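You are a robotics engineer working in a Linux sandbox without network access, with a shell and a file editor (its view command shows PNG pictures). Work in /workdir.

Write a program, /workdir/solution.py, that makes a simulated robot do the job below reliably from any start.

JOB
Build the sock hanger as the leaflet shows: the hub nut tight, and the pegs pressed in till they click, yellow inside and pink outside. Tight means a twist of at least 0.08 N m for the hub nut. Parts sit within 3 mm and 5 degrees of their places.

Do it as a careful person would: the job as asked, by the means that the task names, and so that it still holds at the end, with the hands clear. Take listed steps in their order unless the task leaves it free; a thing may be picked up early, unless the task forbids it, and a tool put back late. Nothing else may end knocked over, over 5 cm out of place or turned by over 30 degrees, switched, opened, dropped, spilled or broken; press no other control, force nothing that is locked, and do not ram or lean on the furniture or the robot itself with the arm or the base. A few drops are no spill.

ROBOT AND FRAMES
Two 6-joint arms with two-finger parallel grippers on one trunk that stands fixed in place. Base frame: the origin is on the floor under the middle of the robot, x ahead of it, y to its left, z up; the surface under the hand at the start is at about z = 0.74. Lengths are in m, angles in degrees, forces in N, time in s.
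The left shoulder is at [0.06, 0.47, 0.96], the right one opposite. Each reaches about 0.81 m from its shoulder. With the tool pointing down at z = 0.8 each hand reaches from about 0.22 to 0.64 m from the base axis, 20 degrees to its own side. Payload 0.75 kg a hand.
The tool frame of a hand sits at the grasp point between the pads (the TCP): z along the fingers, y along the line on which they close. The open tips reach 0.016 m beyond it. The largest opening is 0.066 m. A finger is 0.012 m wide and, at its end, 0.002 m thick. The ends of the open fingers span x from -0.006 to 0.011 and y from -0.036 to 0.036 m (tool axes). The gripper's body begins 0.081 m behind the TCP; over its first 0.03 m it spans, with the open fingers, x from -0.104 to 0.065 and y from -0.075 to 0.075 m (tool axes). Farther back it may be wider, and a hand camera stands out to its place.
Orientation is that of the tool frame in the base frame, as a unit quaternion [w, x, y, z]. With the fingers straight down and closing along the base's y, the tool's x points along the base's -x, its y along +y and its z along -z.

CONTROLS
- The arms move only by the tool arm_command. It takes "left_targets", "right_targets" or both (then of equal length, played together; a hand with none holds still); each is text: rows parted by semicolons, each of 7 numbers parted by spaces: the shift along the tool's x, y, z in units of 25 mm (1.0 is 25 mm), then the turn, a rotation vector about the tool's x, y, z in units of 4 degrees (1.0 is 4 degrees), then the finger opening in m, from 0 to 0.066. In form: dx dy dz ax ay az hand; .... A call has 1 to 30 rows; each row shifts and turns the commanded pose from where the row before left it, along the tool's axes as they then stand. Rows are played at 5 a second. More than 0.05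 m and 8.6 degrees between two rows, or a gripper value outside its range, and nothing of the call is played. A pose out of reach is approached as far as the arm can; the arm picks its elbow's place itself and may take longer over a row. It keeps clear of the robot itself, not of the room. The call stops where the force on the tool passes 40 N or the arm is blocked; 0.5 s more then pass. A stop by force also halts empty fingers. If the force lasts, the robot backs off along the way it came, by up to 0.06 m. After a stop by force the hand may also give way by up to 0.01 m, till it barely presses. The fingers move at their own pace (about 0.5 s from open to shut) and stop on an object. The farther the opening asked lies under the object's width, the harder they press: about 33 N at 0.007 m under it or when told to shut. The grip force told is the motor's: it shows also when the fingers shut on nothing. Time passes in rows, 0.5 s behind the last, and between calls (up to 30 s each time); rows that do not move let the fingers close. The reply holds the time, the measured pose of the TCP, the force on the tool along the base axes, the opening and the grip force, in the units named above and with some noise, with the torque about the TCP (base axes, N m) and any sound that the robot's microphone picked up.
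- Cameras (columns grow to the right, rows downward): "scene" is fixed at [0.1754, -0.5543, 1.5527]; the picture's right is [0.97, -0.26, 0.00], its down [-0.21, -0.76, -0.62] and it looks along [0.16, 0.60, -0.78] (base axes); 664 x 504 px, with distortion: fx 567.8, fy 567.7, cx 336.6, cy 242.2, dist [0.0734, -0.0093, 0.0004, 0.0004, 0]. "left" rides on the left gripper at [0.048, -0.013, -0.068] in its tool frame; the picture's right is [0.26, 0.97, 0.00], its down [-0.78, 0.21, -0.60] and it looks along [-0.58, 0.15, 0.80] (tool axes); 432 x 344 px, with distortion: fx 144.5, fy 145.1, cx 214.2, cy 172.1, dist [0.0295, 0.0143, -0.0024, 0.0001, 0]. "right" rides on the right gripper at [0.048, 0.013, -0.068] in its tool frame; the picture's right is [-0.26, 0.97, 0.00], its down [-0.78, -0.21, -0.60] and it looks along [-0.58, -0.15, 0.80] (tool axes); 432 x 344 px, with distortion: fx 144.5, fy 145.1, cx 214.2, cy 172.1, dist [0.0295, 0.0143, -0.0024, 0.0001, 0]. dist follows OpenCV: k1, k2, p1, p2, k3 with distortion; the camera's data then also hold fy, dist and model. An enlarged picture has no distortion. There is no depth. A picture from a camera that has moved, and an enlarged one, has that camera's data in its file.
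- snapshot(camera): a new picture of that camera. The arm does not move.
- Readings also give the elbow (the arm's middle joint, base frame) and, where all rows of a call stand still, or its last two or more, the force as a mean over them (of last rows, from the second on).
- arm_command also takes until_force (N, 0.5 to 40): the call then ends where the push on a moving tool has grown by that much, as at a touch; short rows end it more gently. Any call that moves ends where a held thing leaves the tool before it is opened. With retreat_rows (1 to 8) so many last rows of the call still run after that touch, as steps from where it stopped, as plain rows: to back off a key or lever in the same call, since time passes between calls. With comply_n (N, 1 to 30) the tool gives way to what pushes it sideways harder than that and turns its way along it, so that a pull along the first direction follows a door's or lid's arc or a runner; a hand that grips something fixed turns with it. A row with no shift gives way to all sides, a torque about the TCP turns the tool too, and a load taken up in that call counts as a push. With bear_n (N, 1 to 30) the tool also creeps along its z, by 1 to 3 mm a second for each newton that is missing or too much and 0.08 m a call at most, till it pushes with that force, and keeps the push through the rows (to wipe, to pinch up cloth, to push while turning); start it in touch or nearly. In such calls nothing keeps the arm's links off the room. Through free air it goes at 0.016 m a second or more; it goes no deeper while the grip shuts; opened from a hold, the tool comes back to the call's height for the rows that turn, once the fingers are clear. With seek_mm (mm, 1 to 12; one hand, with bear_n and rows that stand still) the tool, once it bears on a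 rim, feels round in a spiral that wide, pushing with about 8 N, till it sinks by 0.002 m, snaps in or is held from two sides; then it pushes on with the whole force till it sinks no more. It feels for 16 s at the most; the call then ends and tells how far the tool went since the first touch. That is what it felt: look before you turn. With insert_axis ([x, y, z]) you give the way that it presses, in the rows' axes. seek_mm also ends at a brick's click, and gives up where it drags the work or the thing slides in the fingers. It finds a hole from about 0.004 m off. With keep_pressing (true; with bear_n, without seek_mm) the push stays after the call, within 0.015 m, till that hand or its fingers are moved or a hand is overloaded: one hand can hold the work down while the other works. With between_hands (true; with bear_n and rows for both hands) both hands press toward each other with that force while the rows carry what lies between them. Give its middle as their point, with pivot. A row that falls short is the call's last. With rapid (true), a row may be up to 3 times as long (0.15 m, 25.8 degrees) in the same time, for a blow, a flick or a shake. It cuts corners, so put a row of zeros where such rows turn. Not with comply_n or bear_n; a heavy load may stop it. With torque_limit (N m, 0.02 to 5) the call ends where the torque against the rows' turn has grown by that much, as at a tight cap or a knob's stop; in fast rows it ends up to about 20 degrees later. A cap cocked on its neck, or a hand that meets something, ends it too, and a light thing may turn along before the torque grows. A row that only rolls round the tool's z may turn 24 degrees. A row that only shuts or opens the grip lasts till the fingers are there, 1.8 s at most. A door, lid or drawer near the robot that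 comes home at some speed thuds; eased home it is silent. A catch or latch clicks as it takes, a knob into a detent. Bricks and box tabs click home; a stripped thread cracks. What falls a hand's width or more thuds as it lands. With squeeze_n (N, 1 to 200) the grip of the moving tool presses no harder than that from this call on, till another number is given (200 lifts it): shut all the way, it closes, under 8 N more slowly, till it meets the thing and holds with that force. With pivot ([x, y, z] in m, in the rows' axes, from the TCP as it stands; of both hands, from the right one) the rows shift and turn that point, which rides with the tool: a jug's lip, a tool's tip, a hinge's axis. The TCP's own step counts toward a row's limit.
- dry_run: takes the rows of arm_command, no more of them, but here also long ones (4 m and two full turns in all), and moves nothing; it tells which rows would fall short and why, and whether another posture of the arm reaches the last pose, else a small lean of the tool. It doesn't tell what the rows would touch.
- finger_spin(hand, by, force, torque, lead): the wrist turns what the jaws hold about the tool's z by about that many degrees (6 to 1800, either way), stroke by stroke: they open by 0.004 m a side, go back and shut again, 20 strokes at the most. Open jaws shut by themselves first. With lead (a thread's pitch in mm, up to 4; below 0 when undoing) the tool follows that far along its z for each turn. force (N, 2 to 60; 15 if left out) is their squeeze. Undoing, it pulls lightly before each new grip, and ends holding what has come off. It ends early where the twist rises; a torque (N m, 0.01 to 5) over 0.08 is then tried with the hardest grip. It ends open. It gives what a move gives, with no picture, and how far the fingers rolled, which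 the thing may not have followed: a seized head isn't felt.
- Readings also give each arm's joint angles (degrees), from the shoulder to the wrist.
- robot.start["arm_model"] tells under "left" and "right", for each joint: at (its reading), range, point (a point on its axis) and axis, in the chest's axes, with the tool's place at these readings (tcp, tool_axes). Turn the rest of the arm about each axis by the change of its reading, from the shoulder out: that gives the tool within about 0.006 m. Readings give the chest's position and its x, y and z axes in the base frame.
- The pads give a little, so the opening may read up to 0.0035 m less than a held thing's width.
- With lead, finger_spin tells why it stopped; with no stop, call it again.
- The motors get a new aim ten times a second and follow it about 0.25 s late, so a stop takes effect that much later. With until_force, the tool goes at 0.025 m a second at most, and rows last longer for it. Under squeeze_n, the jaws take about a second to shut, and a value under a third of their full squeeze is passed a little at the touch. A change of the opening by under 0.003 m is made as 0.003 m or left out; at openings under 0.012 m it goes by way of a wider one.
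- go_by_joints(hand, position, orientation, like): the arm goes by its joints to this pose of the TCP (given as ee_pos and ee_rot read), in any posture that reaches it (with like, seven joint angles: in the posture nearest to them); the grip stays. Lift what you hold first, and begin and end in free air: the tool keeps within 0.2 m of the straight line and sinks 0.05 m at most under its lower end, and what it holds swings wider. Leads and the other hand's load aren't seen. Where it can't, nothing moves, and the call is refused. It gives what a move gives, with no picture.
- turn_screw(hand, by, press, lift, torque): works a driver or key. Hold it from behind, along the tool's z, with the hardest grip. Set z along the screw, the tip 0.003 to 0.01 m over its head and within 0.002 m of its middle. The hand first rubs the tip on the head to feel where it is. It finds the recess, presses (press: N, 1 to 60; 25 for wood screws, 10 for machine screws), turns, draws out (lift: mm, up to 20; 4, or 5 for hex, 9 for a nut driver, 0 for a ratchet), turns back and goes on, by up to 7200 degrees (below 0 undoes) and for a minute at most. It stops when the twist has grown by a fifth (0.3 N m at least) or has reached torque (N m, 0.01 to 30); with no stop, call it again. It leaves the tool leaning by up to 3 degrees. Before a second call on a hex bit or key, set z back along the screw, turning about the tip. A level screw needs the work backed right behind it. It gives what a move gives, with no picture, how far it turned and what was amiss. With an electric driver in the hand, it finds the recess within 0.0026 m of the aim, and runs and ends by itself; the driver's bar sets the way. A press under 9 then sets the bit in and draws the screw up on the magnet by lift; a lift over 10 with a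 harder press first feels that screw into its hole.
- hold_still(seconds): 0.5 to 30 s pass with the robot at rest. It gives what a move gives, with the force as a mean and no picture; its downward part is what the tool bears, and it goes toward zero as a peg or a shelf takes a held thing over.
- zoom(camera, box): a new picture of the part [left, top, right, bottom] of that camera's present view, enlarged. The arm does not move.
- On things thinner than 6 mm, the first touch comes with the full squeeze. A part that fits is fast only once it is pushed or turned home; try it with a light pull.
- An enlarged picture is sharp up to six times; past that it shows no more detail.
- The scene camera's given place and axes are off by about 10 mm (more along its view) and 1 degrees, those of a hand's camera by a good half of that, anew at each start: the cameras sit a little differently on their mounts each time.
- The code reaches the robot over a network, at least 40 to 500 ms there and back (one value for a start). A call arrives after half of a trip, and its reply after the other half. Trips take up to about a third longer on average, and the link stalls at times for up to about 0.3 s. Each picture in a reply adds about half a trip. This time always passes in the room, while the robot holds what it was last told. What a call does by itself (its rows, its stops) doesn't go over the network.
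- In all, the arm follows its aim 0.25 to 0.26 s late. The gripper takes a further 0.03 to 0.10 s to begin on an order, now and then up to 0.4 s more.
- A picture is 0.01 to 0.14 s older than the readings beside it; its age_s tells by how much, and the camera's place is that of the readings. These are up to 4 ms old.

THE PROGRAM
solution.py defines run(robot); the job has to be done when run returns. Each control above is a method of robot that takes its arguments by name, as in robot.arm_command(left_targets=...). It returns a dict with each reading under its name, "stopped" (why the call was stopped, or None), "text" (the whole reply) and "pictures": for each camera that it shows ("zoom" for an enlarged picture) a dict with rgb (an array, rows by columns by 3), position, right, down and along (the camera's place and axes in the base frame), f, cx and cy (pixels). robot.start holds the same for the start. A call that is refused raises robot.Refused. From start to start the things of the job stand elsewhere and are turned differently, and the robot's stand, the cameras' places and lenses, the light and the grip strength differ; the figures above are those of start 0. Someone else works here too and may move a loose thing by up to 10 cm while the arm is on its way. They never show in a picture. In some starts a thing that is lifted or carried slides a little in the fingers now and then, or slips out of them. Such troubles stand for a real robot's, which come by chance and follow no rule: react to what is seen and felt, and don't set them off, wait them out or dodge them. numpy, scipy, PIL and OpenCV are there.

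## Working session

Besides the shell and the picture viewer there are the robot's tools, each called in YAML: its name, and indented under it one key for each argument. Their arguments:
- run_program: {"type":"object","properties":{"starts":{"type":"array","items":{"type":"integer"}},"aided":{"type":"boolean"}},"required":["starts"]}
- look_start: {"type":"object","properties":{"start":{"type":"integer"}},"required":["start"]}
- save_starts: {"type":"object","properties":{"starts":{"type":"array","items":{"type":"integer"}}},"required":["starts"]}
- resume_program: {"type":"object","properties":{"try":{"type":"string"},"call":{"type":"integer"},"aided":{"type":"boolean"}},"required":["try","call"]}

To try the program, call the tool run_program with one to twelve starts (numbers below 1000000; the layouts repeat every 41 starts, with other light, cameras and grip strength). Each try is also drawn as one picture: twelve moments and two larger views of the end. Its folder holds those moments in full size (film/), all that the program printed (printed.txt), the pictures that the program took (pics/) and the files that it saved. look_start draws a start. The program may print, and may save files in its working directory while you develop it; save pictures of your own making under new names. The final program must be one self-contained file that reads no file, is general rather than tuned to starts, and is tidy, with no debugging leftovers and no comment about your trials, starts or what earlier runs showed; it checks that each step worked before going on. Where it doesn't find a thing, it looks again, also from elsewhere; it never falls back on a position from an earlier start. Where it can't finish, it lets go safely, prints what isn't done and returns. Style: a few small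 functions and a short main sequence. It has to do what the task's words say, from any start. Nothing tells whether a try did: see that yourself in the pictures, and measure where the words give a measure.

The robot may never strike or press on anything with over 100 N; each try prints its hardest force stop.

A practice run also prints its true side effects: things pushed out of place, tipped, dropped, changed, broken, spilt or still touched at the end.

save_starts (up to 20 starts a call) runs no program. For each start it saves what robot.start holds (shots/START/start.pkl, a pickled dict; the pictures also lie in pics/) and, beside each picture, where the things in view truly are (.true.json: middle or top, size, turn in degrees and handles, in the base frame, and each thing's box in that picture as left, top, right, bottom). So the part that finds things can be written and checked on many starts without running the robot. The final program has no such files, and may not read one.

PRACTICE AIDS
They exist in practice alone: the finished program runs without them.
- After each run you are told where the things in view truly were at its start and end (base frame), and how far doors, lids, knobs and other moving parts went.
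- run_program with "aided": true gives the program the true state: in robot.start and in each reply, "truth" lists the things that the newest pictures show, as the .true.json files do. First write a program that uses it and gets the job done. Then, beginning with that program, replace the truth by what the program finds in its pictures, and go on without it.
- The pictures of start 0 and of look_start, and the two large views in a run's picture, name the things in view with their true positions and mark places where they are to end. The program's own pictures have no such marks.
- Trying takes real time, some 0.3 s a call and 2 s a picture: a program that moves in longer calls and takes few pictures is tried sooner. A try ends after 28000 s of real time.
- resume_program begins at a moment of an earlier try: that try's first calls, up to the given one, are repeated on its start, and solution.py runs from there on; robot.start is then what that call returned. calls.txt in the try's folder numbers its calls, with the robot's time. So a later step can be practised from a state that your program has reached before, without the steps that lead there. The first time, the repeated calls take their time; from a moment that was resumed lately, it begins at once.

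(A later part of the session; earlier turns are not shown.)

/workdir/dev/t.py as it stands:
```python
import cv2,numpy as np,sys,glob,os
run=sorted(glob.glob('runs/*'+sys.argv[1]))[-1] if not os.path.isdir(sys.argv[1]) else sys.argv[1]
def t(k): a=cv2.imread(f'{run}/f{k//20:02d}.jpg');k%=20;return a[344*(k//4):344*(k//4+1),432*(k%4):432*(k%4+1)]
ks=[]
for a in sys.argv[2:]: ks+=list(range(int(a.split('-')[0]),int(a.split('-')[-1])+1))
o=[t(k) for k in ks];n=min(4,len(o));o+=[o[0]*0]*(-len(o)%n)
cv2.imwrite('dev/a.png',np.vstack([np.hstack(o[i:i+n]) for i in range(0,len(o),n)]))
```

```bash
cd /workdir && cat dev/sk.py dev/e11.py dev/e12.py dev/rob.py
```

```text
DONE=[]
def flat(T): return level(T) if norm(split(T)[1])<3 else T
def fine(h,pic,shape,guess,**kw): return h.fit(pic,shape,guess,**{**dict(reach=0,yaws=[0],scales=[1]),**kw})
def pick(h,shape,guess,grip,opening,width,stiff=(0,0,0,20,3,0),others=()):
    h.gap=opening;h.move(pose(*h.at()[:2,3],max(h.at()[2,3],850),R=h.at()[:3,:3]),pose(*(guess@grip)[:2,3],850,R=(guess@grip)[:3,:3]),lifted(guess@grip,45))
    T,q=h.see(shape,guess,reach=22,stiff=stiff,others=others);print(' seen',six(inv(guess)@T),'%.2f'%q)
    if q<.6: return False
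    T=flat(T);h.land(lifted(T@grip,22),tries=1);T2,q=h.see(shape,T,margin=10,reach=8,yaws=[0],scales=[1],stiff=stiff,others=others);print(' seen',six(inv(T)@T2),'%.2f'%q)
    if q<.6: return False
    T=flat(T2);h.land(lifted(T@grip,22),tol=1.5,tries=3);h.move(T@grip,step=6);print(' at',six(inv(T@grip)@h.at()))
    g=h.grip(0);h.state(' gripped');h.held=shape,inv(h.at())@T;h.move(lifted(h.at(),55),step=8);h.state(' lifted')
    T,q=h.see(shape,h.at()@h.held[1],margin=8,reach=6,yaws=[0],scales=[1],stiff=[0,0,0,30,0,0] if shape is ARM else 0,ref=h.at()@inv(grip));h.held=shape,inv(h.at())@T;print(' in hand',six(grip@h.held[1]),'%.2f'%q)
    return abs(g-width)<4
def both(h,hub,seat,reach=0):
    pic=h.look(app(hub@seat,box(-60,110,45,0,15)))
    T,q=fine(h,pic,ARM,h.at()@h.held[1],stiff=[0,0,0,30,0,0],ref=h.at()@pose(yaw=180));h.held=ARM,inv(h.at())@T
    hub,q2=fine(h,pic,HUB,hub,reach=reach,others=[(ARM,hub@S) for S in DONE]);e=six(inv(hub@seat)@T);print('  rel',e,'%.2f %.2f'%(q,q2),'held',six(pose(yaw=180)@h.held[1]))
    return hub,e
def seat_arm(h,hub,k):
    seat=pose(yaw=30+60*k)@pose(28)
    h.move(lifted(hub@seat@inv(h.held[1]),55),lifted(hub@seat@inv(h.held[1]),30))
    hub,e=both(h,hub,seat,12);hub=h.upright(hub)
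    h.land(lifted(hub@seat,20)@inv(h.held[1]),tries=1);hub,e=both(h,hub,seat)
    for i in range(8):
        h.land(lifted(hub@seat,14)@inv(h.held[1]));hub,e=both(h,hub,seat)
        if norm(e[:2])>1: continue
        h.move(lifted(h.at(),7-e[2]),step=3.5);h.state(' down');hub,e=both(h,hub,seat)
        if e[2]<10.3: break
    h.move(lifted(h.at(),-e[2]-1.5),step=2.5);h.state(' down');hub,e=both(h,hub,seat)
    h.grip(26);h.held=None;h.move(lifted(h.at(),55),step=8)
    pic=h.look(app(hub@seat,box(-70,120,45,0,15)))
    T,q=fine(h,pic,ARM,hub@seat,reach=5,stiff=[0,0,0,30,0,0]);hub,q2=fine(h,pic,HUB,hub,reach=5,others=[(ARM,T)]+[(ARM,hub@S) for S in DONE]);DONE.append(inv(hub)@T);print('FINAL',six(inv(hub@seat)@T),q,q2)
    W=[t for t in h.truth if 'hub' in t['name'] or ('arm' in t['name'] and norm(np.array(t['centre'][:2])*1000-hub[:2,3])<100)];print([(t['centre'],t['yaw']) for t in W])
    return hub
def run(robot):
    try: main(robot)
    finally: savefilm()
def row(dz=0,roll=0,gap=0): return np.array([0,0,dz,0,0,roll,gap],float)
def main(robot):
    L=Hand(robot,'left');L.gap=0
    L.eye,L.error,L.wood,held,hub,D=pickle.load(open('/workdir/runs/016_start16/state.pkl','rb'));L.held=NUT,held@pose(z=1.5);DONE.extend(D)
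    Hand.now=robot.hold_still(seconds=.5);nut=L.at()@L.held[1];L.held=None
    def look(tag=''):
        nonlocal nut,hub
        pic=L.look(app(hub,box(-75,75,75,0,15)))
        nut,q=fine(L,pic,NUT,nut,reach=6,stiff=[0,0,0,0,0,100])
        W=[t for t in L.truth if 'hub' in t['name']]+[t for t in L.truth if 'arm' in t['name']];a=np.radians(W[0]['yaw']+90)
        print(tag,Hand.now['clock'],'tcp',tool(Hand.now,'left')[:3,3],'Fz',L['contact_force'][2],'Mz',L['ft_torque'][2],'gap',L['finger_gap'],'nut',nut[:3,3],'%.2f'%q,'in hand',six(inv(L.at())@nut)[:3],(np.array(W[0]['centre'][:2])*1000-47.5*np.array([np.cos(a),np.sin(a)])).round(),W[0]['yaw'],[round(wrap(t['yaw']-W[0]['yaw'],60)) for t in W[1:]])
    look()
    L.grip(44);b=L.bearing(nut);L.move(lifted(L.at(),40),step=8);L.move(pose(*nut[:3,3],b+180+135)@pose(1,0,40));look()
    L.land(pose(*nut[:3,3],b+180+135)@pose(1,0,8),rise=22,tries=3);look()
    L.play([row(gap=0),row(gap=44)]+[row(roll=22.5,gap=44)]*4+[row(gap=0),row(gap=44)]+[row(roll=-22.5,gap=44)]*4);look('centred')
    for i in range(13):
        if i<3:
            L.play([row(gap=0)]*4+[row(roll=22.5)]*12+[row(gap=40)]+[row(roll=-22.5,gap=40)]*12,bear_n=8,torque_limit=.15);look('one')
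        else:
            L.play([row(gap=0)]*4+[row(roll=22.5)]*12,bear_n=8,torque_limit=.15);look('turn')
            if Hand.now['stopped']: break
            L.play([row(dz=-6)]*2+[row(gap=40)]+[row(roll=-22.5,gap=40)]*12);look('back')
        if six(inv(L.at())@nut)[2]>-3.5: L.gap=40;L.move(lifted(L.at(),40),step=8);look();L.land(pose(*nut[:3,3],b+180+135)@pose(1,0,9),rise=22,tries=3);look('reland')
def run(robot):
    try: main(robot)
    finally: savefilm()
def row(dz=0,roll=0,gap=0): return np.array([0,0,dz,0,0,roll,gap],float)
def main(robot):
    L=Hand(robot,'left');L.gap=0;R=Hand(robot,'right')
    L.eye,L.error,L.wood,held,hub,D=pickle.load(open('/workdir/runs/016_start16/state.pkl','rb'))
    Hand.now=robot.hold_still(seconds=.5);A=L.at();B=pose(355,55,A[2,3],split(A)[0])
    L.move(lifted(A,40),lifted(B,25),lifted(B,-2),step=8);L.grip(60);L.move(lifted(L.at(),60),pose(330,330,950,180))
    R.calibrate();R.grip(66);R.move(pose(330,-100,900,R.bearing(B)+180))
    W=truth(robot,('scene','right'));hub=W['hub'][0];print(six(hub))
    arms=[T if norm((T-hub)[:2,3])<60 else T@pose(110,0,0,180) for T in W['arm']]
    arm=min(arms,key=lambda T:norm(app(T,[110,0,0])-R.shoulder))
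    R.move(arm@pose(55,0,70)@pose(-20))
    T,q=R.see(ARM,arm,reach=25,stiff=[0,0,0,20,3,0]);print('arm',six(inv(arm)@T),q);arm=T
    T,q=R.see(NUT,lifted(hub,16),reach=25,stiff=[0,0,0,0,0,100]);print('nut',six(T),q);T2=R.upright(T);arm=T2@inv(T)@arm;arm=level(arm)
    for colour,x in(('yellow',55),('pink',110)):
        R.move(lifted(R.at(),60),pose(300,-230,950,180));W=truth(robot,('scene','right'));peg=W[colour][0];shape=PEG[colour]
        if abs(wrap(split(peg)[0]-R.bearing(peg)-180))>90: peg=peg@pose(yaw=180)
        grip=pose(0,0,15);R.gap=26;R.move(lifted(peg,90))
        T,q=R.see(shape,peg,reach=18,stiff=[0,0,0,20,20,0]);print('peg',six(inv(peg)@T),q);peg=level(T)
        R.land(lifted(peg,66),tries=2);T,q=R.see(shape,peg,margin=8,reach=5,stiff=[0,0,0,20,20,0]);print('peg',six(inv(peg)@T),q);peg=level(T)
        R.move(peg@grip,step=6);print(six(inv(peg)@R.at()));R.grip(0);R.state('grip');R.held=shape,inv(R.at())@peg
        T,q=R.see(shape,peg,margin=6,reach=4,stiff=[0,0,0,20,0,0]);print('peg',six(inv(R.at())@T),q)
        for i in range(4): R.move(lifted(R.at(),8),step=4);R.state('pull')
        R.move(lifted(R.at(),85),step=8);R.state('up')
        T,q=R.see(shape,R.at()@R.held[1],margin=6,reach=4,stiff=[0,0,0,20,0,0]);R.held=shape,inv(R.at())@T;print('held',six(R.held[1]),q)
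        def look(reach=0):
            nonlocal arm
            pic=R.look(app(arm,box(10,120,25,0,45)))
            T,q=fine(R,pic,shape,R.at()@R.held[1],stiff=[0,0,0,20,0,0],ref=R.at());R.held=shape,inv(R.at())@T
            arm,q2=fine(R,pic,ARM,arm,reach=reach,stiff=[0,0,0,30,3,0],ref=level(arm));e=six(inv(arm@pose(x,0,15.5))@T);print('  rel',e,'%.2f %.2f'%(q,q2),'held',six(R.held[1]),[t['centre'] for t in R.truth if 'peg' in t['name'] and t['centre'][1]>-.12]);return e
        goal=lambda z:level(arm)@pose(x,0,15.5+z)@inv(R.held[1])
        R.move(goal(90),goal(45));look(15);R.land(goal(20),tries=1);look()
        for i in range(4):
            R.land(goal(7),tries=1,rise=22);R.state('land');e=look()
            if e[2]<9.5: break
        for i in range(6):
            R.move(lifted(R.at(),-4),step=2);R.state('down');e=look()
        R.play([row(-6)]*2);R.grip(26);R.held=None;R.move(lifted(R.at(),90),step=8);R.see(shape,arm@pose(x,0,15.5))
    pickle.dump((R.eye,R.error,R.wood,arm),open('state.pkl','wb'))
TIP=pose(3.6,0,16,R=rot([180,0,0]))
TABLE=740
def wrap(a,span=360): return (a+span/2)%span-span/2
def heading(v): return np.degrees(np.arctan2(v[1],v[0]))
def split(T):
    axis=np.cross([0,0,1],T[:3,2]);lean=axis/max(norm(axis),1e-9)*np.degrees(np.arctan2(norm(axis),T[2,2]))
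    return heading(rot(-lean)@T[:3,0]),lean
def lifted(T,dz): return pose(z=dz)@T
def level(T): return pose(*T[:3,3],split(T)[0])
FILM=[]
def film(pic,items,tag):
    im=draw(pic,items,1);im=cv2.resize(im,(432,344));cv2.putText(im,'%d %s'%(len(FILM),tag),(3,14),0,.45,(0,0,255),1);FILM.append(im)
def savefilm():
    for k in range(0,len(FILM),20):
        o=FILM[k:k+20];o+=[o[0]*0]*(-len(o)%4);cv2.imwrite('f%02d.jpg'%(k//20),np.vstack([np.hstack(o[i:i+4]) for i in range(0,len(o),4)])[:,:,::-1])
class Hand:
    now=None
    def __init__(s,robot,side):
        s.robot=robot;s.side=side;s.gap=66;s.error=np.eye(3);s.wood=None;s.held=None;Hand.now=robot.start
        s.shoulder=np.array([60,470 if side=='left' else -470,960.])
        sg=1 if side=='left' else -1
        R=Rot.from_matrix(np.array([[.26*sg,.97,0],[-.78,.21*sg,-.6],[-.58,.15*sg,.8]]).T).as_matrix()
        s.eye=inv(TIP)@pose(48,-13*sg,-68,R=R);s.f=144.5;s.c=np.array([214.2,172.1])
    def __getitem__(s,k): return Hand.now[s.side+'_'+k]
    def bearing(s,T): return heading(T[:3,3]-s.shoulder)
    def skew(s,T):
        Z=rot([0,0,s.bearing(T)]);return Z@s.error@Z.T
    def at(s):
        T=tool(Hand.now,s.side);T[:3,:3]=s.skew(T)@T[:3,:3];return T@TIP
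    def as_read(s,H):
        T=H@inv(TIP);T[:3,:3]=s.skew(T).T@T[:3,:3];return T
    def path(s,A,B,step):
        (y0,l0),(y1,l1)=split(A),split(B);b0,b1=s.bearing(A),s.bearing(B)
        dy=np.clip(wrap(y1-b1-180),-172,172)+b1-wrap(y0-b0-180)-b0
        n=int(np.ceil(max(1,norm((B-A)[:3,3])/step,(abs(dy)+norm(l1-l0))/8)))
        return [pose(*(A+t*(B-A))[:3,3],R=rot(l0+t*(l1-l0))@rot([0,0,y0+t*dy])) for t in np.arange(1,n+1)/n]
    def move(s,*goals,step=35,**kw):
        poses=[s.at()]
        for g in goals: poses+=s.path(poses[-1],g,step)
        poses=[s.as_read(H) for H in poses];rows=[six(inv(a)@b) for a,b in zip(poses,poses[1:])]
        return s.play(rows,**kw)
    def play(s,rows,**kw):
        for i in range(0,len(rows),30):
            text=';'.join(' '.join('%.4f'%v for v in(*(r[:3]/25),*(r[3:6]/4),(r[6] if len(r)>6 else s.gap)/1000)) for r in rows[i:i+30])
            Hand.now=s.robot.arm_command(**{s.side+'_targets':text},**kw)
            extra=[l for l in Hand.now['text'].split('\n') if not l.startswith(('left_','right_','clock','chest','left joints','right joints','truth','stops so'))]
            if extra: print('   >>',extra)
            if Hand.now['stopped']: return False
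        return True
    def grip(s,gap,**kw):
        s.gap=gap;s.play([np.zeros(6)]*2,**kw);return s['finger_gap']*1000
    def land(s,goal,tol=.7,tries=6,rise=16):
        side=pose(*(rot([0,0,s.bearing(goal)])@[3,7,rise+2]))
        for i in range(tries):
            aim=goal.copy()
            if i>1: aim[:3,3]+=.35*miss
            s.move(side@aim,lifted(aim,rise),aim,step=4);miss=(s.at()-goal)[:3,3]
            if norm(miss*[1,1,.5])<tol: break
        print('   land',i+1,miss)
    def look(s,points):
        X=app(inv(s.at()@s.eye),points);u=s.c+s.f*X[:,:2]/X[:,2:].clip(10);size=np.array([432,344])
        lo,hi=u.min(0).clip(0,size),u.max(0).clip(0,size);half=size*np.clip(((hi-lo)/size).max(),.17,1)/2
        mid=((lo+hi)/2).clip(half,size-half);r=s.robot.zoom(camera=s.side,box=[int(round(v)) for v in(*(mid-half),*(mid+half))])
        s.truth=r.get('truth');pic=Pic(r['pictures']['zoom'],s.wood);s.wood=pic.wood;return pic
    def blockers(s):
        return [(fingers(round(s['finger_gap']*1000),60),inv(s.eye))]+([(s.held[0],inv(s.eye)@s.held[1])] if s.held else [])
    def calibrate(s):
        gap=s.grip(62);sh=fingers(gap);pic=s.look(app(s.at(),box(-20,20,50,-10,20)))
        s.eye=inv(s.at()@inv(TIP))@pose(R=s.skew(s.at())@pic.T[:3,:3]);s.eye[:3,3]=inv(tool(Hand.now,s.side))[:3]@pic.T[:,3];s.eye=inv(TIP)@s.eye
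        G=[]
        for k in(.88,.94,1,1.06,1.12):
            T=inv(s.eye);T[:3,3]*=k;G.append(T)
        pic.im=np.minimum(pic.im.max(2,keepdims=True).repeat(3,2),135).clip(75)*2
        T,q=max((track(pic,sh,T,stiff=[0,0,0,300,300,300]) for _,T in search(pic,sh,G,22)[:3]),key=lambda e:e[1])
        print('fingers',six(s.eye@T),q);s.eye=inv(T);film(pic,[(sh,T)],'fingers')
    def fit(s,pic,shape,guess,reach=15,yaws=(-8,0,8),scales=(.92,1,1.08),others=(),stiff=0,ref=None):
        eye=s.at()@s.eye;G=[];oth=[(m,inv(eye)@T) for m,T in others]+[b for b in s.blockers() if b[0] is not shape]
        for k in scales:
            for y in yaws:
                T=inv(eye)@guess@pose(yaw=y);T[:3,3]*=k;G.append(T)
        hid=sum(outline(pic,m,T) for m,T in oth)>0
        if reach: G=[T for _,T in search(pic,shape,G,reach,hid)[:3]]
        T,q=max((track(pic,shape,T,oth,(14,10,8,6,5,3,2,2),stiff,None if ref is None else inv(eye)@ref) for T in G),key=lambda e:e[1])
        film(pic,[(shape,T)]+oth,'q%.2f'%q)
        return eye@T,q
    def see(s,shape,guess,margin=20,**kw):
        pic=s.look(app(guess,shape.P[::20])[:,None].repeat(8,1).reshape(-1,3)+np.tile(box(-margin,margin,margin,-3,3),(len(shape.P[::20]),1)))
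        return s.fit(pic,shape,guess,**kw)
    def upright(s,T):
        H=s.at();Z=rot([0,0,s.bearing(H)]);s.error=Z.T@rot(-split(T)[1])@Z@s.error
        return s.at()@inv(H)@T
    def state(s,tag=''):
        print(tag,Hand.now['clock'],'at',s.at()[:3,3],'yaw %.1f'%split(s.at())[0],split(s.at())[1][:2],'F',np.array(s['contact_force']),'M',np.array(s['ft_torque']),'gap',s['finger_gap'],s['finger_force'])
def truth(robot,cams=('scene',)):
    out={}
    for c in cams:
        for t in robot.snapshot(camera=c)['truth']:
            T=pose(*(1000*np.array(t['centre'][:2])),TABLE,t['yaw'])
            if 'hub' in t['name']: k,T='hub',T@pose(yaw=90)@pose(-47.5)
            elif 'arm' in t['name']: k,T='arm',T@pose(-55)
            else: k,T=t['name'].split()[0],lifted(T,17.6)
            if not any(norm((T-U)[:2,3])<5 for U in out.get(k,[])): out.setdefault(k,[]).append(T)
    return out
```

```bash
cd /workdir && python dev/t.py runs/022_start26 0-7 && ls runs/022_start26 runs/022_start26/pics | head -40 && cat shots/26/pics/000_scene.true.json | head -c 3000
```

```text
runs/022_start26:
calls.txt
f00.jpg
film
film.png
pics
printed.txt
solution.py
survey.pkl

runs/022_start26/pics:
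000_left.json
000_left.png
000_right.json
000_right.png
000_scene.json
000_scene.png
006_zoom.json
006_zoom.png
008_zoom.json
008_zoom.png
010_zoom.json
010_zoom.png
013_zoom.json
013_zoom.png
018_zoom.json
018_zoom.png
020_zoom.json
020_zoom.png
022_zoom.json
022_zoom.png
024_zoom.json
024_zoom.png
{"time_s": 0.0, "things": [{"name": "hanger hub", "centre": [0.577, 0.15, 0.755], "size": [0.086, 0.181, 0.032], "yaw": 18.0, "tilt": 0, "foot_top_z": [0.739, 0.771], "box": [378, 245, 434, 289]}, {"name": "hanger arm", "centre": [0.32, 0.532, 0.748], "size": [0.127, 0.018, 0.016], "yaw": -102.0, "tilt": 0, "foot_top_z": [0.74, 0.756], "box": [266, 182, 273, 213]}, {"name": "hanger arm", "centre": [0.586, 0.498, 0.748], "size": [0.127, 0.018, 0.016], "yaw": 170.0, "tilt": 0, "foot_top_z": [0.74, 0.756], "box": [352, 184, 369, 190]}, {"name": "hanger arm", "centre": [0.354, 0.209, 0.748], "size": [0.127, 0.018, 0.016], "yaw": -63.0, "tilt": 0, "foot_top_z": [0.74, 0.756], "box": [294, 251, 329, 282]}, {"name": "hanger arm", "centre": [0.465, 0.252, 0.748], "size": [0.127, 0.018, 0.016], "yaw": -98.0, "tilt": 0, "foot_top_z": [0.74, 0.756], "box": [342, 231, 356, 266]}, {"name": "hanger arm", "centre": [0.346, 0.358, 0.748], "size": [0.127, 0.018, 0.016], "yaw": 158.0, "tilt": 0, "foot_top_z": [0.74, 0.756], "box": [269, 226, 317, 236]}, {"name": "hanger arm", "centre": [0.544, 0.395, 0.748], "size": [0.127, 0.018, 0.016], "yaw": -143.0, "tilt": 0, "foot_top_z": [0.74, 0.756], "box": [345, 201, 372, 225]}, {"name": "yellow hanger peg", "centre": [0.435, 0.023, 0.783], "size": [0.018, 0.018, 0.074], "yaw": -4.0, "tilt": 0, "foot_top_z": [0.746, 0.82], "box": [360, 286, 369, 311]}, {"name": "pink hanger peg", "centre": [0.429, -0.069, 0.783], "size": [0.018, 0.018, 0.074], "yaw":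 -4.0, "tilt": 0, "foot_top_z": [0.746, 0.82], "box": [370, 314, 380, 340]}, {"name": "yellow hanger peg", "centre": [0.335, 0.029, 0.783], "size": [0.018, 0.018, 0.074], "yaw": -4.0, "tilt": 0, "foot_top_z": [0.746, 0.82], "box": [318, 292, 325, 317]}, {"name": "pink hanger peg", "centre": [0.329, -0.062, 0.783], "size": [0.018, 0.018, 0.074], "yaw": -4.0, "tilt": 0, "foot_top_z": [0.746, 0.82], "box": [326, 321, 335, 347]}, {"name": "yellow hanger peg", "centre": [0.332, -0.016, 0.783], "size": [0.018, 0.018, 0.074], "yaw": -4.0, "tilt": 0, "foot_top_z": [0.746, 0.82], "box": [321, 306, 329, 332]}, {"name": "pink hanger peg", "centre": [0.388, 0.072, 0.783], "size": [0.018, 0.018, 0.074], "yaw": -4.0, "tilt": 0, "foot_top_z": [0.746, 0.82], "box": [335, 275, 342, 301]}, {"name": "yellow hanger peg", "centre": [0.382, -0.02, 0.783], "size": [0.018, 0.018, 0.074], "yaw": -4.0, "tilt": 0, "foot_top_z": [0.746, 0.82], "box": [343, 303, 351, 329]}, {"name": "pink hanger peg", "centre": [0.379, -0.066, 0.783], "size": [0.018, 0.018, 0.074], "yaw": -4.0, "tilt": 0, "foot_top_z": [0.746, 0.82], "box": [348, 317, 357, 344]}, {"name": "yellow hanger peg", "centre": [0.338, 0.075, 0.783], "size": [0.018, 0.018, 0.074], "yaw": -4.0, "tilt": 0, "foot_top_z": [0.746, 0.82], "box": [314, 278, 321, 304]}]}
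```

View /workdir/start0/pics/000_scene.png

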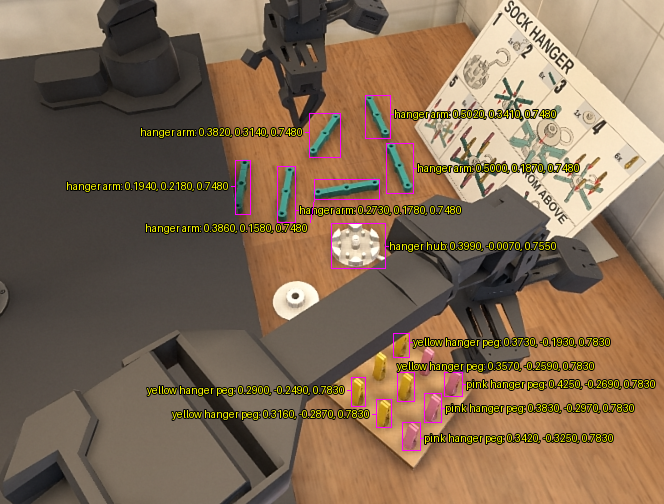

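View /workdir/dev/a.png

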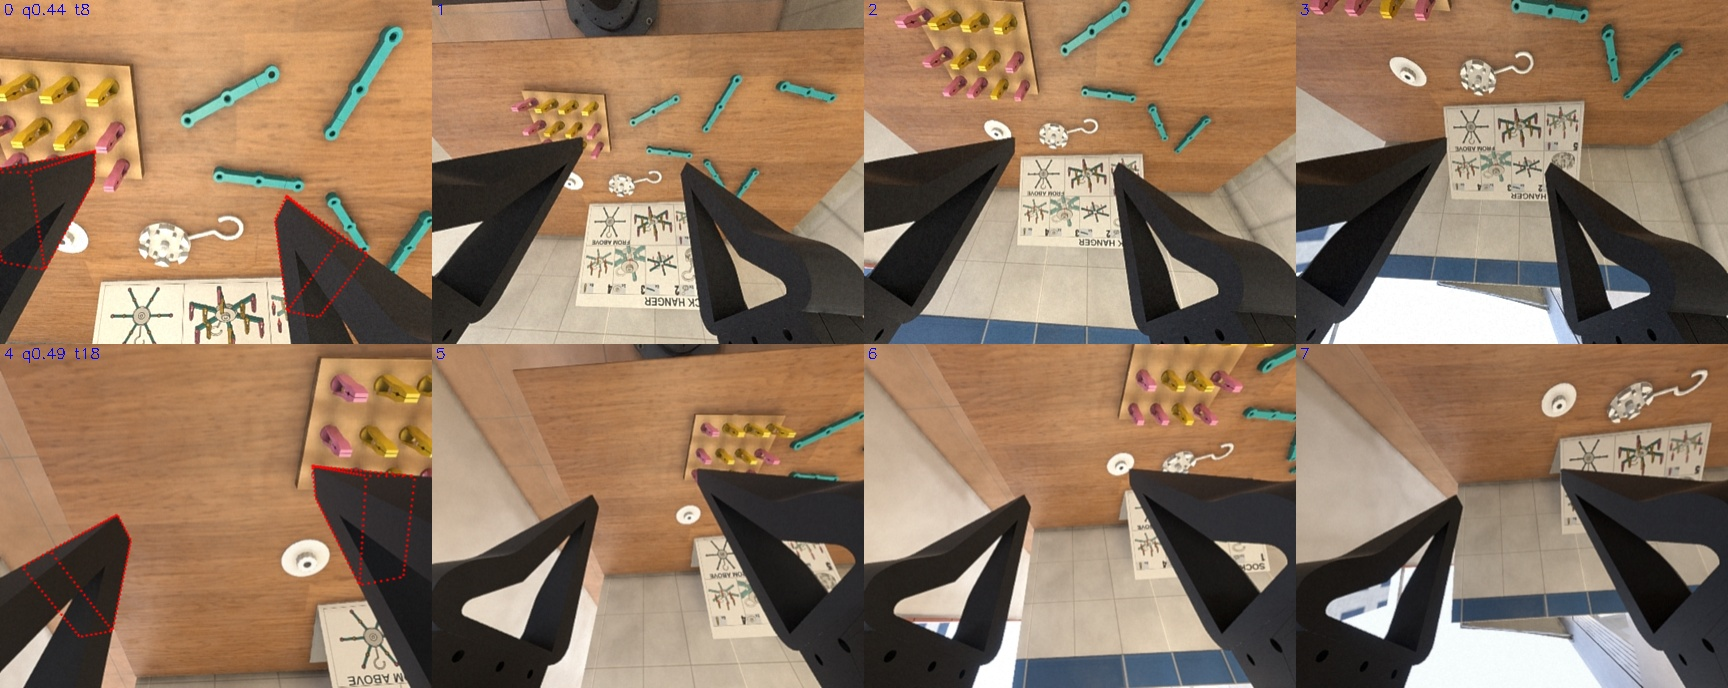

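View /workdir/dev/m0.png

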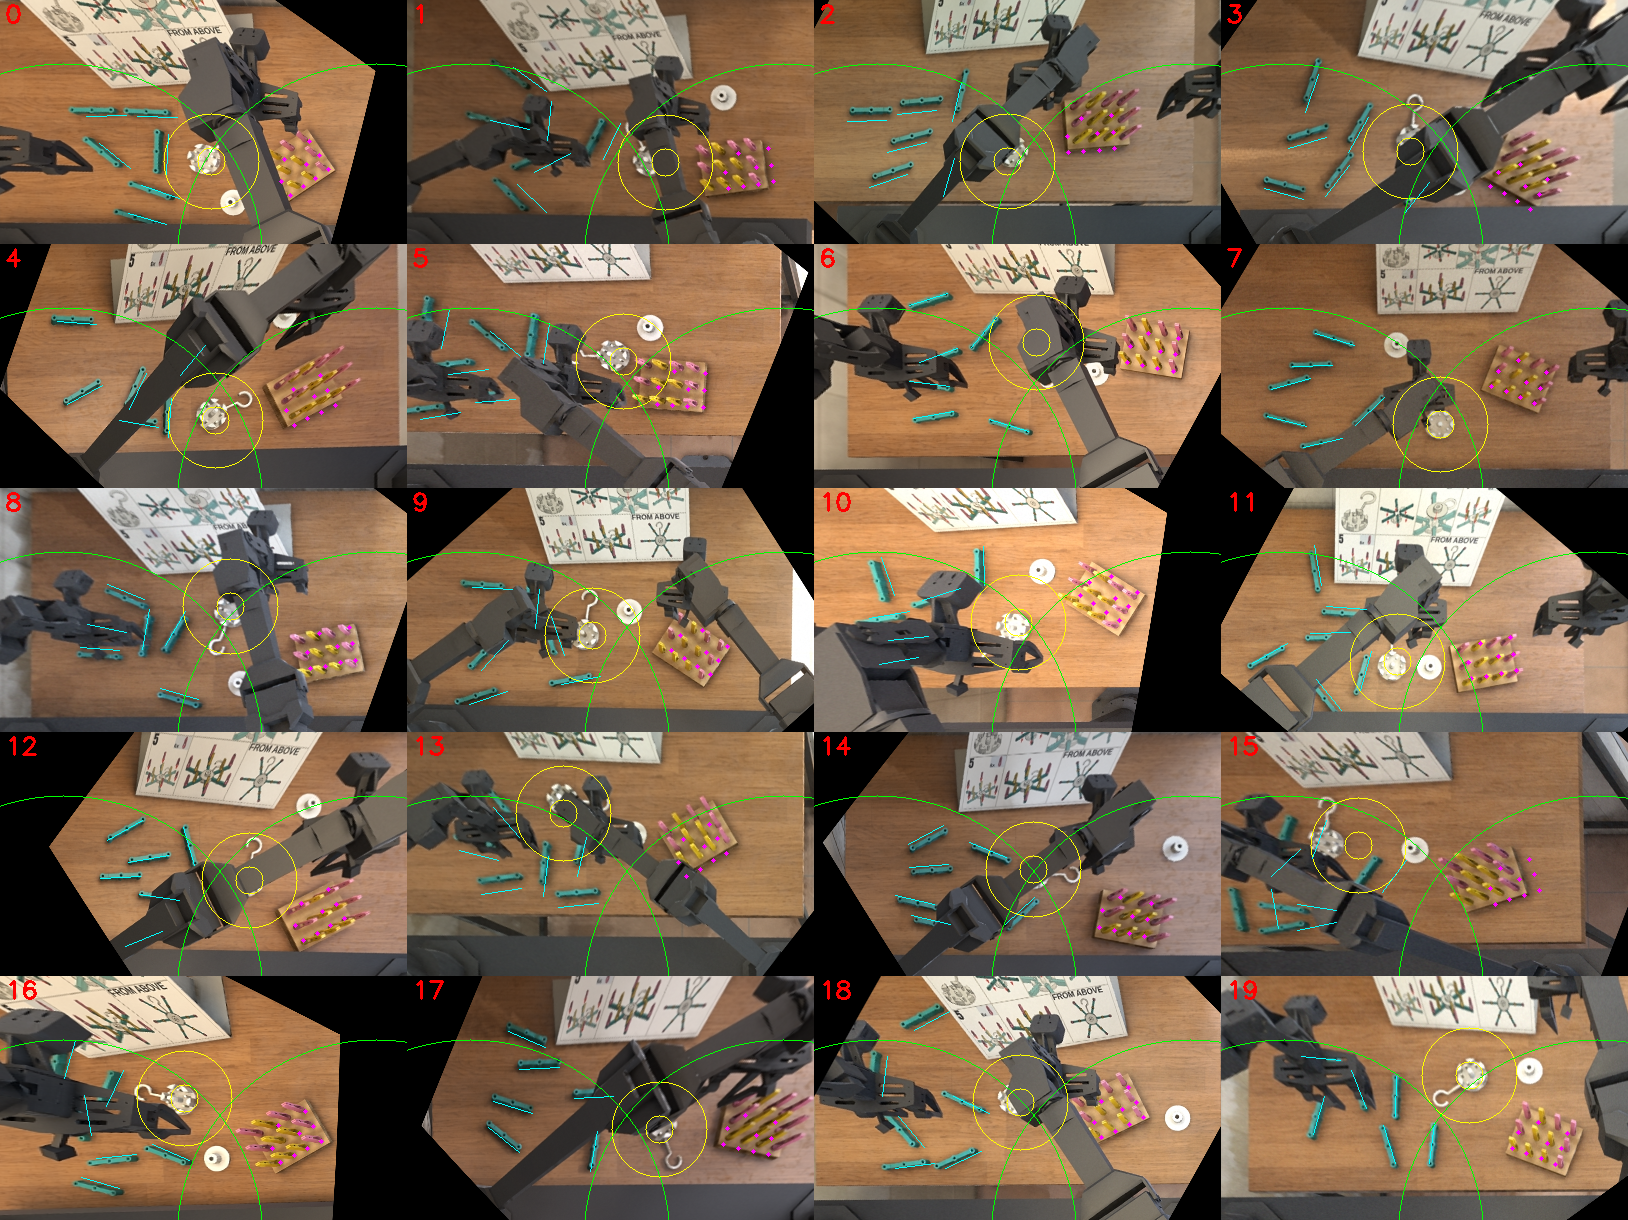

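```bash
cd /workdir && cat runs/022_start26/printed.txt | head -40; cat dev/lay2.py dev/maps.py
```

```text
[ 8.1 -4.9 -4.4  0.   0.  -0. ]
[ 0.8  3.1 -1.3  0.  -0.   0. ]
743 0 596.875 [600.5  -0.   -1. ] left hand would fall short: row 1 (row 1: joint 2 at its end (1 is at the shoulder); short by 0.005 m and 0.0 degrees; no clear posture reaches the la
743 30 698.59375 [593.7  -0.  -28.1] left hand would fall short: row 1 (row 1: joint 2 at its end (1 is at the shoulder); short by 0.004 m and 0.0 degrees; no clear posture reaches the la
743 50 741.25 [578.1  -0.  -75.4] left hand would fall short: row 1 (row 1: joint 2 at its end (1 is at the shoulder); short by 0.004 m and 0.0 degrees; no clear posture reaches the la
800 0 600.15625 [603.8  -0.   56. ] left hand would fall short: row 1 (row 1: joint 2 at its end (1 is at the shoulder); short by 0.005 m and 0.0 degrees; no clear posture reaches the la
800 30 708.4375 [603.6  -0.   28.9] left hand would fall short: row 1 (row 1: joint 2 at its end (1 is at the shoulder); short by 0.007 m and 0.0 degrees; no clear posture reaches the la
800 50 760.9375 [597.8  -0.  -18.4] left hand would fall short: row 1 (row 1: joint 2 at its end (1 is at the shoulder); short by 0.007 m and 1.0 degrees; no clear posture reaches the la
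900 0 583.75 [587.4  -0.  156. ] left hand would fall short: row 1 (row 1: the arm is stretched; short by 0.007 m and 0.0 degrees; no clear posture reaches the last pose from here; it
900 30 695.3125 [590.4  -0.  128.9] left hand would fall short: row 1 (row 1: the arm is stretched; short by 0.004 m and 0.0 degrees; no clear posture reaches the last pose from here; it
900 50 764.21875 [601.1  -0.   81.6] left hand would fall short: row 1 (row 1: joint 2 at its end (1 is at the shoulder); short by 0.007 m and 0.0 degrees; no clear posture reaches the la
1000 0 547.65625 [551.3  -0.  256. ] left hand would fall short: row 1 (row 1: the arm is stretched; short by 0.005 m and 0.0 degrees; no clear posture reaches the last pose from here; it
1000 30 665.78125 [560.9  -0.  228.9] left hand would fall short: row 1 (row 1: the arm is stretched; short by 0.004 m and 0.0 degrees; no clear posture reaches the last pose from here; it
1000 50 741.25 [578.1  -0.  181.6] left hand would fall short: row 1 (row 1: the arm is stretched; short by 0.006 m and 0.0 degrees; no clear posture reaches the last pose from here; it
cpu 0 frames 8
import json,glob,numpy as np
S=np.array([[60,470],[60,-470]])
for s in range(40):
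    W=[]
    for f in glob.glob(f'shots/{s}/pics/*.true.json'):
        for t in json.load(open(f))['things']:
            if not any(t['name']==u['name'] and t['centre']==u['centre'] for u in W): W.append(t)
    c=lambda t:np.array(t['centre'][:2])*1000
    out=f'{s:2d}'
    for t in W:
        if 'hub' in t['name']:
            a=np.radians(t['yaw']+90);h=c(t)-47.5*np.array([np.cos(a),np.sin(a)]);out+=' hub(%d,%d) L%d R%d'%(*h,*np.linalg.norm(S-h,axis=1))
    far=[]
    for t in W:
        if 'arm' in t['name']:
            v=c(t)-S[0];d=np.linalg.norm(v)
            if d>520 or c(t)[0]<225: far.append('(%d,%d)%d/%d'%(*c(t),d,abs((t['yaw']-np.degrees(np.arctan2(v[1],v[0]))+90)%180-90)))
    P=np.array([c(t) for t in W if 'peg' in t['name']]);y=[t['yaw'] for t in W if 'peg' in t['name']]
    if len(P):
        d=np.linalg.norm(P-S[1],axis=1);v=P[d.argmax()]-S[1]
        out+=' | pegs%d (%d,%d) R%d-%d/%d'%(len(P),*P.mean(0),d.min(),d.max(),abs((y[0]-np.degrees(np.arctan2(v[1],v[0]))+90)%180-90))
    print(out,'|',*far)
exec(open('/workdir/dev/trk.py').read())
import json,glob
def load(s): return pickle.load(open(f'/workdir/shots/{s}/start.pkl','rb'))
res=.003
xs=np.arange(.85,.12,-res);ys=np.arange(.66,-.56,-res)
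def ortho(p,z=.745):
    Y,X=np.meshgrid(ys,xs);P=np.c_[X.ravel(),Y.ravel(),np.full(X.size,z)];C=app(inv(camT(p)),P)
    x,y=C[:,0]/C[:,2],C[:,1]/C[:,2];r=x*x+y*y;k=p['dist'];d=1+k[0]*r+k[1]*r*r
    u=(p['cx']+p['f']*x*d).reshape(X.shape).astype(np.float32);v=(p['cy']+p['f']*y*d).reshape(X.shape).astype(np.float32)
    return cv2.remap(p['rgb'],u,v,cv2.INTER_LINEAR)
def px(x,y): return (int((ys[0]-y)/res),int((xs[0]-x)/res))
ims=[]
for s in range(40):
    d=load(s);im=ortho(d['pictures']['scene'])
    T={}
    for f in glob.glob(f'/workdir/shots/{s}/pics/*.true.json'):
        for t in json.load(open(f))['things']: T[(t['name'],tuple(t['centre']))]=t
    for t in T.values():
        c=np.array(t['centre']);R=rotz(t['yaw'])
        if 'hub' in t['name']: c=c-R[:,1]*.0475;cv2.circle(im,px(*c[:2]),int(.147/res),(255,255,0),1);cv2.circle(im,px(*c[:2]),int(.043/res),(255,255,0),1)
        elif 'arm' in t['name']: cv2.line(im,px(*(c-R[:,0]*.06)[:2]),px(*(c+R[:,0]*.06)[:2]),(0,255,255),1)
        else: cv2.circle(im,px(*c[:2]),2,(255,0,255),-1)
    for y in(.47,-.47): cv2.circle(im,px(.06,y),int(.6/res),(0,255,0),1)
    cv2.putText(im,str(s),(5,22),0,.8,(255,0,0),2);ims.append(im)
for k in range(2): cv2.imwrite(f'/workdir/dev/m{k}.png',np.vstack([np.hstack(ims[20*k+i:20*k+i+4]) for i in range(0,20,4)])[:,:,::-1])
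```

```bash
cd /workdir && ls runs && cat runs/021_start16/printed.txt | cut -c1-230 | head -90; tail -5 runs/021_start16/calls.txt | cut -c1-400
```

```text
002_start1
004_start16
005_start16
006_start16
007_start16
008_start20
008_start21
008_start4
009_start20
010_start16
010_start20
011_start20
011_start4
012_start20
013_start0
014_start16
015_start16
016_start16
017_start16
018_start16
019_start16
020_start16
021_start16
022_start26
fingers [ 8.88 -1.93  8.73 -0.   -0.    0.  ] 0.580110497237569
[ 343.17   62.28  740.     -0.     -0.   -122.  ]
arm [  2.66  17.86 -13.96  -0.01   0.09   4.62] 0.34563758389261745
nut [ 351.78   50.31  755.9     2.03   -6.69 -121.88] 0.412751677852349
peg [-7.43 10.17 -8.05  0.02  0.01  4.98] 0.37158469945355194
   land 2 [0.09 0.29 0.54]
peg [ 3.29 -5.22  4.27  0.13 -0.02  4.93] 0.3157894736842105
[ 1.21  6.2  13.5   0.15 -0.26 -0.99]
grip 718.8 at [ 407.59 -181.75  767.02] yaw -142.9 [-0.27  0.13] F [-1.2 -1.4  1.3] M [ 0.06 -0.04 -0.01] gap 0.0109 28.9
peg [ -0.79  -0.2  -12.32  -0.4    1.3   -3.01] 0.7548387096774194
pull 720.8 at [ 405.35 -184.    767.07] yaw -142.8 [-0.82  0.67] F [ 0.5  0.5 -2.7] M [ 0.06 -0.13 -0.02] gap 0.0109 29.6
pull 722.1 at [ 403.42 -185.34  771.11] yaw -142.9 [-1.33  1.1 ] F [ 2.1  2.8 -3.8] M [ 0.04 -0.09 -0.06] gap 0.0109 28.8
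pull 723.4 at [ 402.79 -186.15  778.62] yaw -142.9 [-1.37  1.21] F [ 1.8  1.5 -2.9] M [ 0.05 -0.11 -0.02] gap 0.0109 29.4
pull 724.7 at [ 401.54 -187.31  786.04] yaw -142.9 [-1.55  1.39] F [-0.7 -0.2 -3.6] M [ 0.05 -0.09 -0.03] gap 0.0109 29.1
up 727.8 at [ 400.05 -187.22  870.44] yaw -142.6 [-1.55  1.39] F [-0.3  0.6 -2.9] M [ 0.04 -0.1  -0.04] gap 0.0109 28.5
held [ -0.76  -0.2  -12.47  -0.34   1.1   -2.76] 0.8
  rel [ 2.27  1.62 50.04  0.43  2.33  5.84] 0.81 0.89 held [ -1.58  -0.18 -15.32  -0.07   1.78   2.89] [[0.279, 0.007, 0.833]]
   land 1 [-2.68  1.16 -0.96]
  rel [-0.16 -0.65 19.97  0.21 -0.5  -2.72] 0.76 0.72 held [ -1.64   0.21 -15.78  -0.22   1.1    0.03] [[0.278, 0.013, 0.803]]
   land 1 [-0.52  0.64  1.43]
land 738.8 at [285.76  11.31 771.27] yaw -136.3 [-0.74  0.85] F [-0.6 -0.2  2.9] M [-0.08  0.05  0.  ] gap 0.0109 29.2
  rel [-0.26 -0.16 10.52 -0.54  0.59 -0.15] 0.87 0.66 held [ -1.45   0.05 -14.16  -0.43   1.51  -0.15] [[0.278, 0.012, 0.792]]
   land 1 [ 1.26 -0.49  5.03]
land 743.1 at [286.87  10.58 772.59] yaw -136.4 [-1.2   0.78] F [-0.1  0.6 11.2] M [-0.21  0.16 -0.03] gap 0.0109 29.1
  rel [0.46 1.2  9.17 0.03 0.54 0.71] 0.85 0.13 held [ -1.65   0.09 -14.98  -0.3    1.94  -0.01] [[0.279, 0.012, 0.793]]
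down 745.1 at [287.3   11.32 772.78] yaw -136.3 [-1.04  0.71] F [-3.  -4.  12.9] M [-0.21  0.21 -0.04] gap 0.0109 29.2
  rel [ 0.47 -1.72 10.57 -0.18 -0.14  3.54] 0.91 0.17 held [ -1.23   0.03 -13.75  -0.45   1.1   -0.01] [[0.28, 0.013, 0.793]]
down 747.1 at [287.51  12.94 772.56] yaw -136.5 [-0.65  0.64] F [-2.3 -3.7 17.2] M [-0.25  0.23 -0.06] gap 0.0109 28.9
  rel [ 1.42 -3.47  5.8  -0.34  0.44  5.96] 0.88 0.14 held [ -1.46   0.03 -14.37  -0.34   1.33   0.06] [[0.28, 0.014, 0.793]]
down 749.1 at [288.03  13.58 772.45] yaw -136.5 [-0.5   0.58] F [-5.  -7.9 20.2] M [-0.23  0.33 -0.04] gap 0.0109 29.5
  rel [ 2.64 -3.22  3.46 -0.15 -0.42  5.99] 0.91 0.13 held [ -0.99   0.05 -13.32  -0.14   0.33   0.03] [[0.28, 0.015, 0.793]]
down 751.1 at [288.55  15.   772.13] yaw -136.5 [-0.09  0.49] F [-4.3 -9.3 22.4] M [-0.23  0.36 -0.05] gap 0.0109 28.7
  rel [ 3.53 -3.25  0.97  0.02 -2.09  6.42] 0.91 0.14 held [ -0.35   0.11 -13.06   0.18  -1.66   0.16] [[0.281, 0.016, 0.793]]
down 753.0 at [290.52  17.07 771.39] yaw -136.5 [0.51 0.23] F [-3.1 -9.1 23.7] M [-0.22  0.42 -0.04] gap 0.0109 29.6
  rel [ 4.94 -3.51  0.86 -0.09 -6.9   7.02] 0.95 0.13 held [  1.47   0.06 -12.33   0.04  -7.09   0.32] [[0.284, 0.019, 0.793]]
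down 755.0 at [291.98  18.89 770.66] yaw -136.6 [0.96 0.03] F [-3.1 -7.6 24.9] M [-0.11  0.43 -0.05] gap 0.0109 29.5
  rel [  7.45  -4.73   7.7    0.02 -10.08   2.46] 0.71 0.16 held [  4.28  -0.88  -5.37   0.12 -10.64  -4.95] [[0.286, 0.02, 0.793]]
peg [-3.13  8.73 -2.55  0.02  0.01 -5.45] 0.3526315789473684
   land 2 [0.33 0.25 0.84]
peg [  1.51  -0.39  -2.23  -0.01   0.01 -22.32] 0.41721854304635764
[ 0.45  1.33 13.21  0.15 -0.43  0.48]
grip 781.0 at [ 445.81 -270.97  765.22] yaw -179.5 [-0.16  0.32] F [1.  1.5 0.7] M [-0.03 -0.01  0.05] gap 0.0109 28.7
peg [ 4.48 -0.28 -9.78  0.18 -1.    0.64] 0.6809815950920245
pull 783.0 at [ 442.59 -273.31  764.97] yaw -179.5 [-0.62  1.11] F [ 2.1  1.4 -3.4] M [ 0.06 -0.14  0.  ] gap 0.0109 29.3
pull 784.3 at [ 441.39 -273.76  771.5 ] yaw -179.7 [-0.85  1.47] F [ 2.6  2.1 -3.1] M [ 0.05 -0.1  -0.03] gap 0.0109 28.8
pull 785.6 at [ 440.36 -274.35  778.91] yaw -179.8 [-0.85  1.59] F [-0.1  0.8 -2.6] M [-0.03 -0.09 -0.02] gap 0.0109 29.2
pull 786.9 at [ 439.19 -274.78  786.13] yaw -179.8 [-0.97  1.82] F [ 0.3  0.9 -3.8] M [ 0.05 -0.09 -0.04] gap 0.0109 28.8
up 790.1 at [ 437.99 -274.53  870.63] yaw -179.6 [-1.08  1.82] F [-0.7  1.3 -2.6] M [ 0.   -0.11 -0.05] gap 0.0109 29.1
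held [ 3.75  0.   -9.6   0.34 -0.02  0.57] 0.8404907975460123
  rel [-20.94  -4.85  64.24   0.71   1.77 -11.01] 0.88 0.68 held [ 3.69  0.02 -9.89  0.27  0.02  0.49] [[0.323, 0.032, 0.767], [0.254, -0.014, 0.845]]
   land 1 [-4.16  0.57 -0.96]
  rel [ 3.31  1.6  17.2   0.05  0.04  1.61] 0.82 0.38 held [ 3.82  0.02 -9.6   0.21 -0.14  0.41] [[0.323, 0.032, 0.767], [0.24, -0.031, 0.801]]
   land 1 [0.38 0.73 1.5 ]
land 803.0 at [253.14 -24.76 769.39] yaw -135.2 [0.29 0.01] F [ 0.  -0.3  6.9] M [-0.1   0.11 -0.02] gap 0.0109 28.6
  rel [-0.89  0.22  8.06 -0.09  0.07 -0.44] 0.90 0.37 held [ 3.82  0.   -9.56  0.13 -0.2   0.31] [[0.323, 0.032, 0.767], [0.242, -0.027, 0.793]]
down 804.9 at [253.24 -24.66 769.39] yaw -135.2 [0.29 0.01] F [-0.5  1.3 11.7] M [-0.23  0.22  0.01] gap 0.0109 29.2
  rel [-1.84 -0.62  7.22 -0.13 -0.14 -0.96] 0.84 0.40 held [ 3.85  0.   -9.61  0.08 -0.25  0.21] [[0.323, 0.032, 0.767], [0.242, -0.027, 0.793]]
down 806.9 at [253.74 -23.45 769.47] yaw -135.2 [0.66 0.04] F [-0.8 -2.9 14.7] M [-0.24  0.27  0.01] gap 0.0109 29.3
  rel [-1.73 -1.54  6.91 -0.41  0.1  -1.83] 0.89 0.38 held [ 3.9   0.01 -9.55  0.09 -0.4   0.28] [[0.323, 0.033, 0.767], [0.243, -0.026, 0.793]]
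down 809.0 at [254.5  -22.16 769.15] yaw -135.2 [ 1.   -0.19] F [-2.6 -4.8 17.4] M [-0.22  0.3  -0.01] gap 0.0109 29.5
  rel [-2.97 -0.21  6.83 -0.5  -2.48 -0.92] 0.90 0.43 held [ 4.67 -0.02 -9.06  0.1  -3.32  0.28] [[0.323, 0.033, 0.767], [0.244, -0.024, 0.793]]
down 811.0 at [256.53 -20.39 767.82] yaw -135.5 [ 1.55 -0.34] F [-0.5 -5.3 19.1] M [-0.13  0.31 -0.02] gap 0.0109 28.9
  rel [-5.87  0.07  5.32 -0.88 -7.4  -0.7 ] 0.80 0.40 held [ 5.85  0.1  -9.84  0.06 -8.76  0.42] [[0.323, 0.033, 0.767], [0.248, -0.022, 0.793]]
down 812.9 at [259.02 -18.   765.68] yaw -135.7 [ 2.2 -0.7] F [-0.1 -2.9 19.1] M [-0.08  0.35 -0.02] gap 0.0109 29.1
  rel [ -8.2    0.11   9.59  -1.31 -16.56   0.24] 0.86 0.65 held [  8.03   0.02  -6.51  -0.24 -18.42   0.1 ] [[0.323, 0.033, 0.767], [0.252, -0.019, 0.792]]
down 814.9 at [260.03 -16.53 764.48] yaw -135.7 [ 2.46 -0.72] F [-1.2 -4.8 20.5] M [-0.13  0.4  -0.03] gap 0.0109 28.8
  rel [ -8.89   0.27  10.04  -1.8  -20.06  -1.5 ] 0.81 0.71 held [  8.73   0.04  -5.52  -0.25 -22.5   -0.08] [[0.323, 0.033, 0.767], [0.254, -0.017, 0.791]]
412 815.4 s zoom
413 817.0 s arm_command
414 818.5 s arm_command
415 821.9 s arm_command
416 822.3 s zoom
```

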